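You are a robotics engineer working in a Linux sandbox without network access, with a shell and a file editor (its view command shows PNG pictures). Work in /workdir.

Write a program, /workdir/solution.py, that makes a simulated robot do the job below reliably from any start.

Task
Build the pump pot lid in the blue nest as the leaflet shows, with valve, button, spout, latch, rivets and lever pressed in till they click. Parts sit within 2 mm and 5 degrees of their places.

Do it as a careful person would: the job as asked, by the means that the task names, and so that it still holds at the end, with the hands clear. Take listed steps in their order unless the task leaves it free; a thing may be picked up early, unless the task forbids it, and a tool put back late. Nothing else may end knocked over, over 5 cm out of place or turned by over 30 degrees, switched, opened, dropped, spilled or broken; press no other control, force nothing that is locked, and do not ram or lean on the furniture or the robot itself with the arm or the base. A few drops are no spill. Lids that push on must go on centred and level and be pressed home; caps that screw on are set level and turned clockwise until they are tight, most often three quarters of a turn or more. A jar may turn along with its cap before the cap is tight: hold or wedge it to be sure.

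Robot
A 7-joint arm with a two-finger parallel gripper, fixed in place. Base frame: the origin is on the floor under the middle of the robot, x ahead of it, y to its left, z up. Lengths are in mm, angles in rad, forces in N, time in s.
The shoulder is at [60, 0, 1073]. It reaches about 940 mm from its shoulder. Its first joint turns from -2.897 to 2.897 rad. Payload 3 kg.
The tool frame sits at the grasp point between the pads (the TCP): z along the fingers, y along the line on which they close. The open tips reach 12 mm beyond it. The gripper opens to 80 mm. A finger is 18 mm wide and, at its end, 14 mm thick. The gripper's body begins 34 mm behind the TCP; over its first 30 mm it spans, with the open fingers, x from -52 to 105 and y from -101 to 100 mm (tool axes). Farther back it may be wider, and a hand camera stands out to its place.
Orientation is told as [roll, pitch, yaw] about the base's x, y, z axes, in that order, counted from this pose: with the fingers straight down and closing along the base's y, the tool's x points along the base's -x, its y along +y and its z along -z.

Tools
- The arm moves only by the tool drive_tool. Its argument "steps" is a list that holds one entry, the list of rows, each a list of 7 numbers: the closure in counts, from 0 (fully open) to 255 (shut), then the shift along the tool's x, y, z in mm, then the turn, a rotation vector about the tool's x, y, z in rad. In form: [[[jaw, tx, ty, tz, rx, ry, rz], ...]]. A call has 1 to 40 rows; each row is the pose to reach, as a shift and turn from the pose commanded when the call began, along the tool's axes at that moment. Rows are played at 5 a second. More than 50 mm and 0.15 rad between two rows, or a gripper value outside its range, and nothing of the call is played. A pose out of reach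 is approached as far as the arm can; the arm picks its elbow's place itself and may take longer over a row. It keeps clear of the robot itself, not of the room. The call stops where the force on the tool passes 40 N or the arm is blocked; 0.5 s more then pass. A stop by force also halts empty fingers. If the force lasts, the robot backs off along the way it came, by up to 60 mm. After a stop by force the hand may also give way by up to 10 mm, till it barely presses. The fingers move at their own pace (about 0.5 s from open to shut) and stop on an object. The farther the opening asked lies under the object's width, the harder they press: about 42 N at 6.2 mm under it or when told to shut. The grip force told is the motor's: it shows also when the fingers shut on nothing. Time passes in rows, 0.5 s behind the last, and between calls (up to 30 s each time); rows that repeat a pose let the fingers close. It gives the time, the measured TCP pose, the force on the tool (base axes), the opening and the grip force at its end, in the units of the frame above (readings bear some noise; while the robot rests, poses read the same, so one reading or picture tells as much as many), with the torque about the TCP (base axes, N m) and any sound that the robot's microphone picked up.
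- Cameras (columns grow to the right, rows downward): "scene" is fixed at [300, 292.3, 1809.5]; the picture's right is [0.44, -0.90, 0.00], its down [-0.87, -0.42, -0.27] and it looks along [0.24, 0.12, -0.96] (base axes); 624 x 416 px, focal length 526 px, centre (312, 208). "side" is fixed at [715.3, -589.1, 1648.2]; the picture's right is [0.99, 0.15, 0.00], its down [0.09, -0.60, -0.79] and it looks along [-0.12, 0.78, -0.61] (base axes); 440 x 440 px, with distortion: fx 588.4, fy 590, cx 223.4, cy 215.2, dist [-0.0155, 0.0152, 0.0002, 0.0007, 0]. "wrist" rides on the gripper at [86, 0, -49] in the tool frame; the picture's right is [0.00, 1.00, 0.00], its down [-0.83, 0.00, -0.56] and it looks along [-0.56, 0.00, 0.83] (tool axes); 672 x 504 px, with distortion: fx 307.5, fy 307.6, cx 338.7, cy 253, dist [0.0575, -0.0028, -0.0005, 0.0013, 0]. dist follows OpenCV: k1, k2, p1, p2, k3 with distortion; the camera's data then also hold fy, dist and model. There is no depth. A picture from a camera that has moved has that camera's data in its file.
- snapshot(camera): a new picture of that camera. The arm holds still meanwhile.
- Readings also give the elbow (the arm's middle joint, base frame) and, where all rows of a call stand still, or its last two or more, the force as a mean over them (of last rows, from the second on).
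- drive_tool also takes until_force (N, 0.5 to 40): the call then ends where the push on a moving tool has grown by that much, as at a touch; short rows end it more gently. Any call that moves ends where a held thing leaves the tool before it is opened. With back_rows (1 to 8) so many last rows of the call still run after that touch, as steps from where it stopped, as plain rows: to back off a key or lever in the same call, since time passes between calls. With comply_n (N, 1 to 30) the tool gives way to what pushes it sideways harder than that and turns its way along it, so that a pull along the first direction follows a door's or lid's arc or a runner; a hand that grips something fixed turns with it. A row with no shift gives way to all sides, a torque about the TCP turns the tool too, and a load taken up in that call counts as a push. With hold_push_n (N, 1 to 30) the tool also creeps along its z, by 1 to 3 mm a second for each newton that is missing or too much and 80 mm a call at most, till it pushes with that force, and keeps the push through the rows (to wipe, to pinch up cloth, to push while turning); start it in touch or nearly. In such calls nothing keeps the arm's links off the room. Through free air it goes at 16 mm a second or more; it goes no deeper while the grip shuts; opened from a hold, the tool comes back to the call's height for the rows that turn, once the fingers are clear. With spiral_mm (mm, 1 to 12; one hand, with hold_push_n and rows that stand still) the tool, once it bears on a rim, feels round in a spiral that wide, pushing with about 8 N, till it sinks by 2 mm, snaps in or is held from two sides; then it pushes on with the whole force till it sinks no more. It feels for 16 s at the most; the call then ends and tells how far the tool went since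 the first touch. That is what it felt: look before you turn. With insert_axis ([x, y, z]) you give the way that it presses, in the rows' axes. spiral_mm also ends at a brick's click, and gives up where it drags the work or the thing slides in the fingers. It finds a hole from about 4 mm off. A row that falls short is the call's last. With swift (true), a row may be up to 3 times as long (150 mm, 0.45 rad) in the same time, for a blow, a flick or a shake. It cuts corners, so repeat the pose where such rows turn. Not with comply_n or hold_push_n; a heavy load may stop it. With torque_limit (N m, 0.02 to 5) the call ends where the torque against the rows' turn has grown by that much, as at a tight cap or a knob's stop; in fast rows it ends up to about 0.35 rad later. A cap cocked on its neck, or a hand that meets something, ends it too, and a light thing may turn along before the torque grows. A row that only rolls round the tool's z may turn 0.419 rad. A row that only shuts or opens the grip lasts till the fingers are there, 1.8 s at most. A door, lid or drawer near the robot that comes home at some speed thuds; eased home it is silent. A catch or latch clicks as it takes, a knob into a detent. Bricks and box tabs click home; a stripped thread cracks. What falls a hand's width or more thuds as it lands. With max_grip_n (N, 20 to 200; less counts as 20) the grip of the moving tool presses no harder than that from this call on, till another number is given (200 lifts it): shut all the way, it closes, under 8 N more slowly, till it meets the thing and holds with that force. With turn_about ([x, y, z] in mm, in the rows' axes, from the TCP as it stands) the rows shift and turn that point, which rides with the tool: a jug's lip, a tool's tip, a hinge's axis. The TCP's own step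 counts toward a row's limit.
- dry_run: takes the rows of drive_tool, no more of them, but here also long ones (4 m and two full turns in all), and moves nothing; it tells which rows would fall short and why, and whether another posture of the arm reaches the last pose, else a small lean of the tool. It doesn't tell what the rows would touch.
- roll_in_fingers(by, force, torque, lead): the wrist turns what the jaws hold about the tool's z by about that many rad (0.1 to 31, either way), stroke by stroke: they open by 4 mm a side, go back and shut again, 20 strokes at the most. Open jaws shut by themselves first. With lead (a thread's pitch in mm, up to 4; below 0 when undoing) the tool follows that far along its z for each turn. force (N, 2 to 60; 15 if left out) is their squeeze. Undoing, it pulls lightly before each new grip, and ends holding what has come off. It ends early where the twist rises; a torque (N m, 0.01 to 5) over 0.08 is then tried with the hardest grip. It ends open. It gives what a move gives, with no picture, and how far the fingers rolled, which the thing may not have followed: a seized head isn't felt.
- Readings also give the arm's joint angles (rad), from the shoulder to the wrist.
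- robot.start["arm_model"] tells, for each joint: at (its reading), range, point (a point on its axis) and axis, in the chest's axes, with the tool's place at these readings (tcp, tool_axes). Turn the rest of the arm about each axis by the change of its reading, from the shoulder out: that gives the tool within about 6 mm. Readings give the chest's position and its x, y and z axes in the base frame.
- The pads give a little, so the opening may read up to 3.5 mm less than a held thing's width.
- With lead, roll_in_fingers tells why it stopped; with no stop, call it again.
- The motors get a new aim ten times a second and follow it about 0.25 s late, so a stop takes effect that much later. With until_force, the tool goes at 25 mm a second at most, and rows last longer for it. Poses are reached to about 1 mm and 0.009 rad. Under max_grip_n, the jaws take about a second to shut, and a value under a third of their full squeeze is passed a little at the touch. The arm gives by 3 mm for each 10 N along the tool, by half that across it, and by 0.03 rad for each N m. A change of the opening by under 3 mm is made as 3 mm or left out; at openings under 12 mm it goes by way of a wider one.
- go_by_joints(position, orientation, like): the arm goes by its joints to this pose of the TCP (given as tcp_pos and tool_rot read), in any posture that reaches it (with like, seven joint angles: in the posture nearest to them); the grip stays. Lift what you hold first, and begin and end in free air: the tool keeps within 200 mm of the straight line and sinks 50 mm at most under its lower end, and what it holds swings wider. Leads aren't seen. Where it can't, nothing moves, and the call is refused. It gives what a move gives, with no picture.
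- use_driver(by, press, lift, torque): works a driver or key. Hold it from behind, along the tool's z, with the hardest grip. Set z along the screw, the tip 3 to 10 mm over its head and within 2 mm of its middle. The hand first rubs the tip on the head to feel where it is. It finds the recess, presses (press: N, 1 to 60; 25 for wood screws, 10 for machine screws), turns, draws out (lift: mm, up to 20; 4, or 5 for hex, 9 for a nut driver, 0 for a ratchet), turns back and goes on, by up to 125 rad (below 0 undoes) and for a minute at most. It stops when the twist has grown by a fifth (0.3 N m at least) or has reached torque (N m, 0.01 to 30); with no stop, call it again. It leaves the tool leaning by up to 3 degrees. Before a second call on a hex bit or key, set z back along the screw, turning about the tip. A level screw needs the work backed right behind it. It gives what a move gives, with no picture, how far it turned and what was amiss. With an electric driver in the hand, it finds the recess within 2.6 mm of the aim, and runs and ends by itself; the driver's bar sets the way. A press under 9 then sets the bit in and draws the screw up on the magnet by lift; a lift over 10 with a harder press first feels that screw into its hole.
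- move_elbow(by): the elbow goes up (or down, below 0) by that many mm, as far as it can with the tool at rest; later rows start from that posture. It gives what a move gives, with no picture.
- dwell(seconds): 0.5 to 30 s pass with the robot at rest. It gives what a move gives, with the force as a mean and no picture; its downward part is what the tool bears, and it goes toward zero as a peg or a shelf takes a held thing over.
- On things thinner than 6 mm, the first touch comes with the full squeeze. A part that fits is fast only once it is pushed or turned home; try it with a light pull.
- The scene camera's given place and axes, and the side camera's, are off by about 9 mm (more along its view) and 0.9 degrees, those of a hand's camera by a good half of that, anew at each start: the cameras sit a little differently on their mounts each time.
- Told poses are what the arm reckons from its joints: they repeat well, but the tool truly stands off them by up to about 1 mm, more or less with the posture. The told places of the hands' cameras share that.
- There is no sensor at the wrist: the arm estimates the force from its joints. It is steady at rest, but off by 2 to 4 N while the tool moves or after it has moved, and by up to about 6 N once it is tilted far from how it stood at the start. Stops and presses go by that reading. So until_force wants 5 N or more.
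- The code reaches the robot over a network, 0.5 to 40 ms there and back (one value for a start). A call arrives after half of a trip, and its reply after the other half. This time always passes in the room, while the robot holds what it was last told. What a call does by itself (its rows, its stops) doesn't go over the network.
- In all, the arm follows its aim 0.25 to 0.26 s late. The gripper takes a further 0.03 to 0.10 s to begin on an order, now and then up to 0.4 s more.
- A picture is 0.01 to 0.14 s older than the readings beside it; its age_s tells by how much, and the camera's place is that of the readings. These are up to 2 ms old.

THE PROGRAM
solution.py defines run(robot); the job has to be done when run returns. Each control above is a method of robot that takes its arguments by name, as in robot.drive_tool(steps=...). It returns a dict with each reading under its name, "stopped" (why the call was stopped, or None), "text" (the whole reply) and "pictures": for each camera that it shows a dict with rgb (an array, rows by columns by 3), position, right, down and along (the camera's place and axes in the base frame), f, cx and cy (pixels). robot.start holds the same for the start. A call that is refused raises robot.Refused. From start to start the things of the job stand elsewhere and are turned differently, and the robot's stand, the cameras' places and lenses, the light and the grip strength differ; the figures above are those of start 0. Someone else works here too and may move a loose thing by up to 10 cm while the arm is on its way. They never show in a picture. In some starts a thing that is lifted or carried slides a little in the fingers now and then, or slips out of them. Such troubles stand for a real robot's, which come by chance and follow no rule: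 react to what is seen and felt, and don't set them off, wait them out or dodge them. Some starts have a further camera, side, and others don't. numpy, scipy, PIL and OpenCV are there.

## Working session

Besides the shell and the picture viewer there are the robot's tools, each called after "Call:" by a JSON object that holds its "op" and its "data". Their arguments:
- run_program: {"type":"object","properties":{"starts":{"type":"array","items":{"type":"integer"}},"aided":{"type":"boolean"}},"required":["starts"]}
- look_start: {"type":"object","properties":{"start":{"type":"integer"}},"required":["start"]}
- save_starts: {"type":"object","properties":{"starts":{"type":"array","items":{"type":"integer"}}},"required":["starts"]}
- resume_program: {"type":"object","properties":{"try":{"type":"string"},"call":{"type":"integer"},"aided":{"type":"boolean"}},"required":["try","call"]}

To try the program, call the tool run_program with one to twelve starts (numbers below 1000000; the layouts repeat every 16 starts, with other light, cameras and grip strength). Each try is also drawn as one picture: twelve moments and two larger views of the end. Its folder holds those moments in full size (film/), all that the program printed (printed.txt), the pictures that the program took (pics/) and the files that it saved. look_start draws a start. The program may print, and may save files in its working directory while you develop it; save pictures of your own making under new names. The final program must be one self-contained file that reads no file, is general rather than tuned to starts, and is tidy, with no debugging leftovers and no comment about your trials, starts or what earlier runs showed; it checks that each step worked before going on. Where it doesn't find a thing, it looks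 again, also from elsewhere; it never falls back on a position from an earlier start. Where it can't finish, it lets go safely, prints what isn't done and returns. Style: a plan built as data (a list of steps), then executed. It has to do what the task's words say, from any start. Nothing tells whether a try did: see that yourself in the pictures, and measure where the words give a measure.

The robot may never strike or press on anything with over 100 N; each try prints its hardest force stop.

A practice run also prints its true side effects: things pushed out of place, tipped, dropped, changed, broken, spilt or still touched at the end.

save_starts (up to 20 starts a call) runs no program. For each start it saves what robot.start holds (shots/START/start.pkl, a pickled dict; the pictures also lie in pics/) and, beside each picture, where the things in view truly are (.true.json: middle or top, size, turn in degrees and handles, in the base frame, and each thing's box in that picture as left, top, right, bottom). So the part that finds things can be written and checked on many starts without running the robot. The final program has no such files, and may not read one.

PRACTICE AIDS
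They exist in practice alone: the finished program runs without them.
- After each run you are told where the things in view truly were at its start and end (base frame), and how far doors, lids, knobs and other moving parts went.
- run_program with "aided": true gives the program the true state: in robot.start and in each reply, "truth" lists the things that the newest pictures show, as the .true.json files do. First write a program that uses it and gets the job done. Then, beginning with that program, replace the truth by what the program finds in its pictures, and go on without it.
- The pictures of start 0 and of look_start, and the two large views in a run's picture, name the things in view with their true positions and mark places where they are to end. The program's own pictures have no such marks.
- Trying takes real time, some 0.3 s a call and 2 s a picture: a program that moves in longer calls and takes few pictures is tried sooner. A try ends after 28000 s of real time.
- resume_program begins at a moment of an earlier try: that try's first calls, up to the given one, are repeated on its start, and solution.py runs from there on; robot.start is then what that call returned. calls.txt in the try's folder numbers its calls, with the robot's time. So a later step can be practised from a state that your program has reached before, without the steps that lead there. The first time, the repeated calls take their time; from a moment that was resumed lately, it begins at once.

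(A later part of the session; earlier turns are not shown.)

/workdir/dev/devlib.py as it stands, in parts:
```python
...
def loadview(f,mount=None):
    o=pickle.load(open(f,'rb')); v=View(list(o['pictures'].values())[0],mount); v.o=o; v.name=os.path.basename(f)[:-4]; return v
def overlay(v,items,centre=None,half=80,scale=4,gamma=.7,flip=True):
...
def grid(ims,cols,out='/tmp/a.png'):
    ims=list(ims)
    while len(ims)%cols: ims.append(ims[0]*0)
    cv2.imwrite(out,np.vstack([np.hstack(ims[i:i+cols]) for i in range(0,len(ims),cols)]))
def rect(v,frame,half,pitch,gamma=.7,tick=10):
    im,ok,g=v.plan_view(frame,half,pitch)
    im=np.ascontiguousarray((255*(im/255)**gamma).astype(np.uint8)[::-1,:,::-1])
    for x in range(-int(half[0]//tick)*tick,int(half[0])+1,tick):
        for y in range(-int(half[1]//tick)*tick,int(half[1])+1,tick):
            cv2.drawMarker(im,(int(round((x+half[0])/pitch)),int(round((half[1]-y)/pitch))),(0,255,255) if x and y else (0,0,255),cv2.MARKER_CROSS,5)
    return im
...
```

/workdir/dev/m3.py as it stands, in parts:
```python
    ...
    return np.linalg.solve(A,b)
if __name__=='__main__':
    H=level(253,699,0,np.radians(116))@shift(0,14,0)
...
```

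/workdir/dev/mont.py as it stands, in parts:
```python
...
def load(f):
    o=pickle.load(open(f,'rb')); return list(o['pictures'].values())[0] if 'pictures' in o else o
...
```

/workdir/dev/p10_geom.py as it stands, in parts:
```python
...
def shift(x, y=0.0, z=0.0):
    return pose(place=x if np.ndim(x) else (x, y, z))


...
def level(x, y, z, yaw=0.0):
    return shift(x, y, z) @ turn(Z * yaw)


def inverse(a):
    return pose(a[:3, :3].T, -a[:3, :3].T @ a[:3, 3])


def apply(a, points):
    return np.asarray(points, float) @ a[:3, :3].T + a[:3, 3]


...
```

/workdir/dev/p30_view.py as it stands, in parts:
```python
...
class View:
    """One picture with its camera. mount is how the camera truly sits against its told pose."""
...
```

View /tmp/a.png

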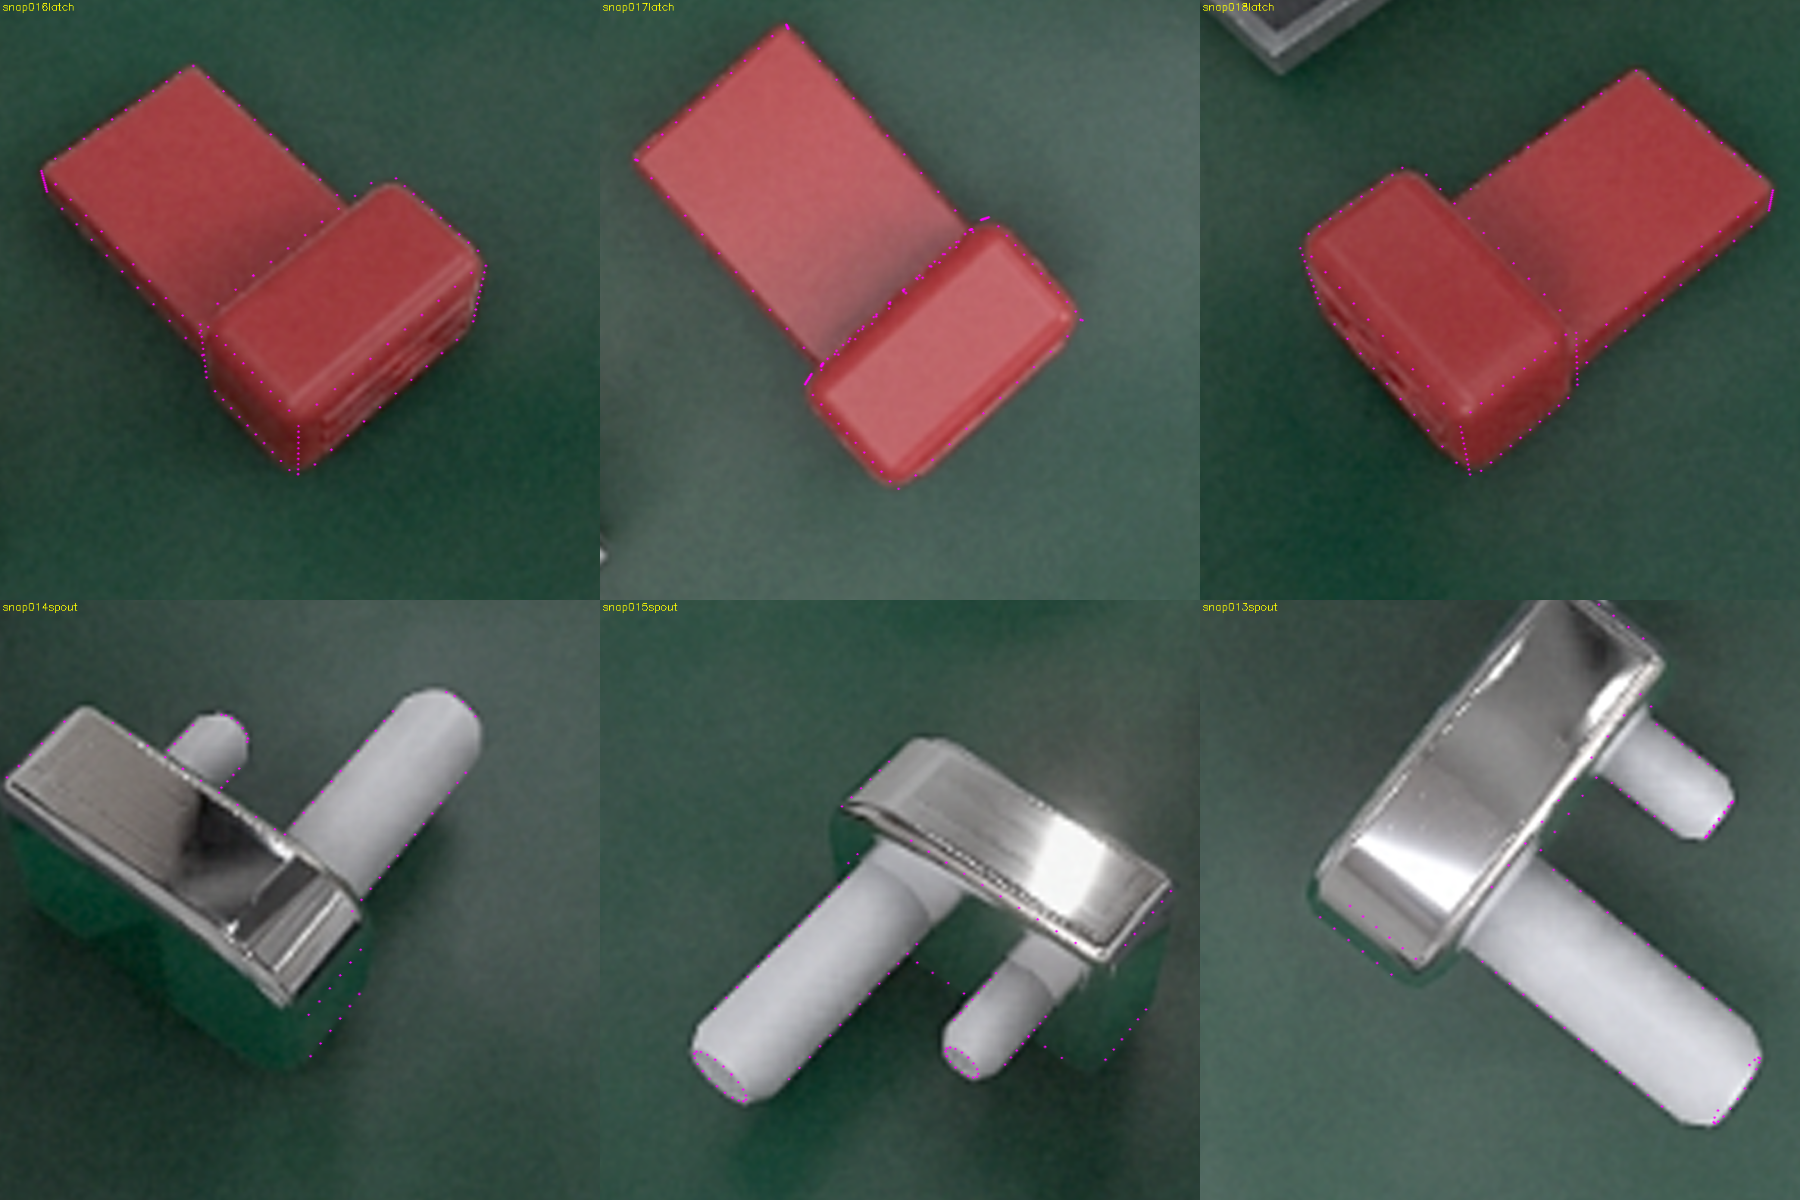

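View /tmp/b.png

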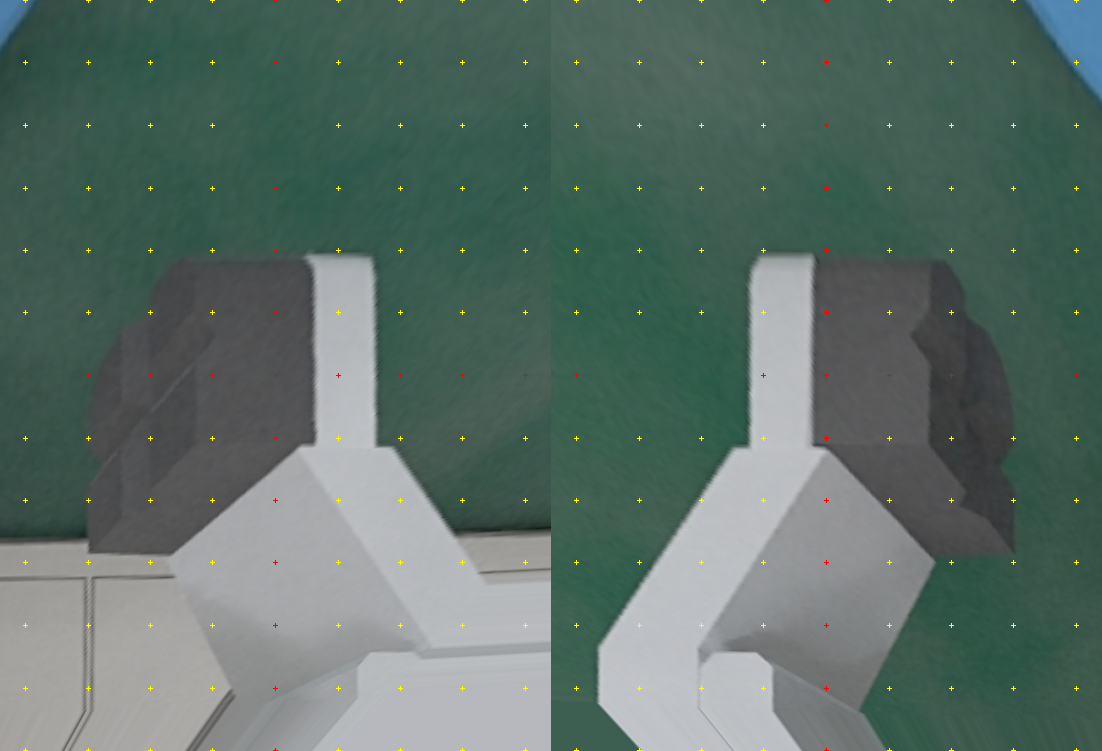

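```bash
cd /workdir/dev; cat > m7.py <<'E'
from devlib import *
import json
def truth(s):
    seen={}
    for c in ['scene','side','wrist']:
        for t in json.load(open(f'/workdir/shots/{s}/pics/000_{c}.true.json'))['things']:
            seen[(t['name'],tuple(t['centre']))]=t
    return list(seen.values())
def bench(s):
    v=[t for t in truth(s) if 'valve' in t['name']][0]
    return level(*v['centre'][:2],750,np.radians(v['yaw']))@shift(77-241.7,-18.2+100.5)
if __name__=='__main__':
    ims=[]
    for s in range(16):
        d=pickle.load(open(f'../shots/{s}/start.pkl','rb')); v=View(d['pictures']['scene']); B=bench(s)
        im=rect(v,B@shift(-60,30),(640,360),2.7,.8,100); cv2.putText(im,str(s),(3,18),0,.6,(0,255,255),2); ims.append(im)
        P=np.array([apply(inverse(B),t['centre']) for t in truth(s) if 'leaflet' not in t['name'] and 'box' not in t['name']])
        print(s,'nest',np.round(B[:2,3]),'robot',np.round(apply(inverse(B),[60,0,0])[:2]),'range',np.round(P.min(0)[:2]),np.round(P.max(0)[:2]))
    grid(ims,4)
E
python3 m7.py
```

```text
0 nest [542. 456.] robot [ -18. -663.] range [-345. -188.] [378. 102.]
1 nest [436. 633.] robot [ 182. -713.] range [-240. -198.] [367.  83.]
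2 nest [542. 527.] robot [  32. -713.] range [-302. -180.] [365.  69.]
3 nest [471. 456.] robot [  32. -613.] range [-361. -173.] [334. 135.]
4 nest [471. 457.] robot [  32. -613.] range [-271. -169.] [331. 146.]
5 nest [506. 492.] robot [  32. -663.] range [-372. -188.] [364. 168.]
6 nest [435. 492.] robot [  83. -613.] range [-333. -158.] [366. 105.]
7 nest [365. 492.] robot [ 132. -563.] range [-226. -177.] [379. 138.]
8 nest [400. 527.] robot [ 132. -613.] range [-289. -176.] [380.  71.]
9 nest [400. 527.] robot [ 132. -613.] range [-330. -205.] [315. 117.]
10 nest [506. 562.] robot [  82. -712.] range [-358. -200.] [278. 165.]
11 nest [436. 562.] robot [ 131. -663.] range [-349. -196.] [294.  76.]
12 nest [541. 527.] robot [  32. -712.] range [-335. -177.] [327.  94.]
13 nest [705.  90.] robot [  90. -645.] range [-140. -195.] [393. 133.]
14 nest [471. 598.] robot [ 132. -713.] range [-327. -164.] [321. 146.]
15 nest [436. 492.] robot [  82. -613.] range [-413. -170.] [298.  73.]
```

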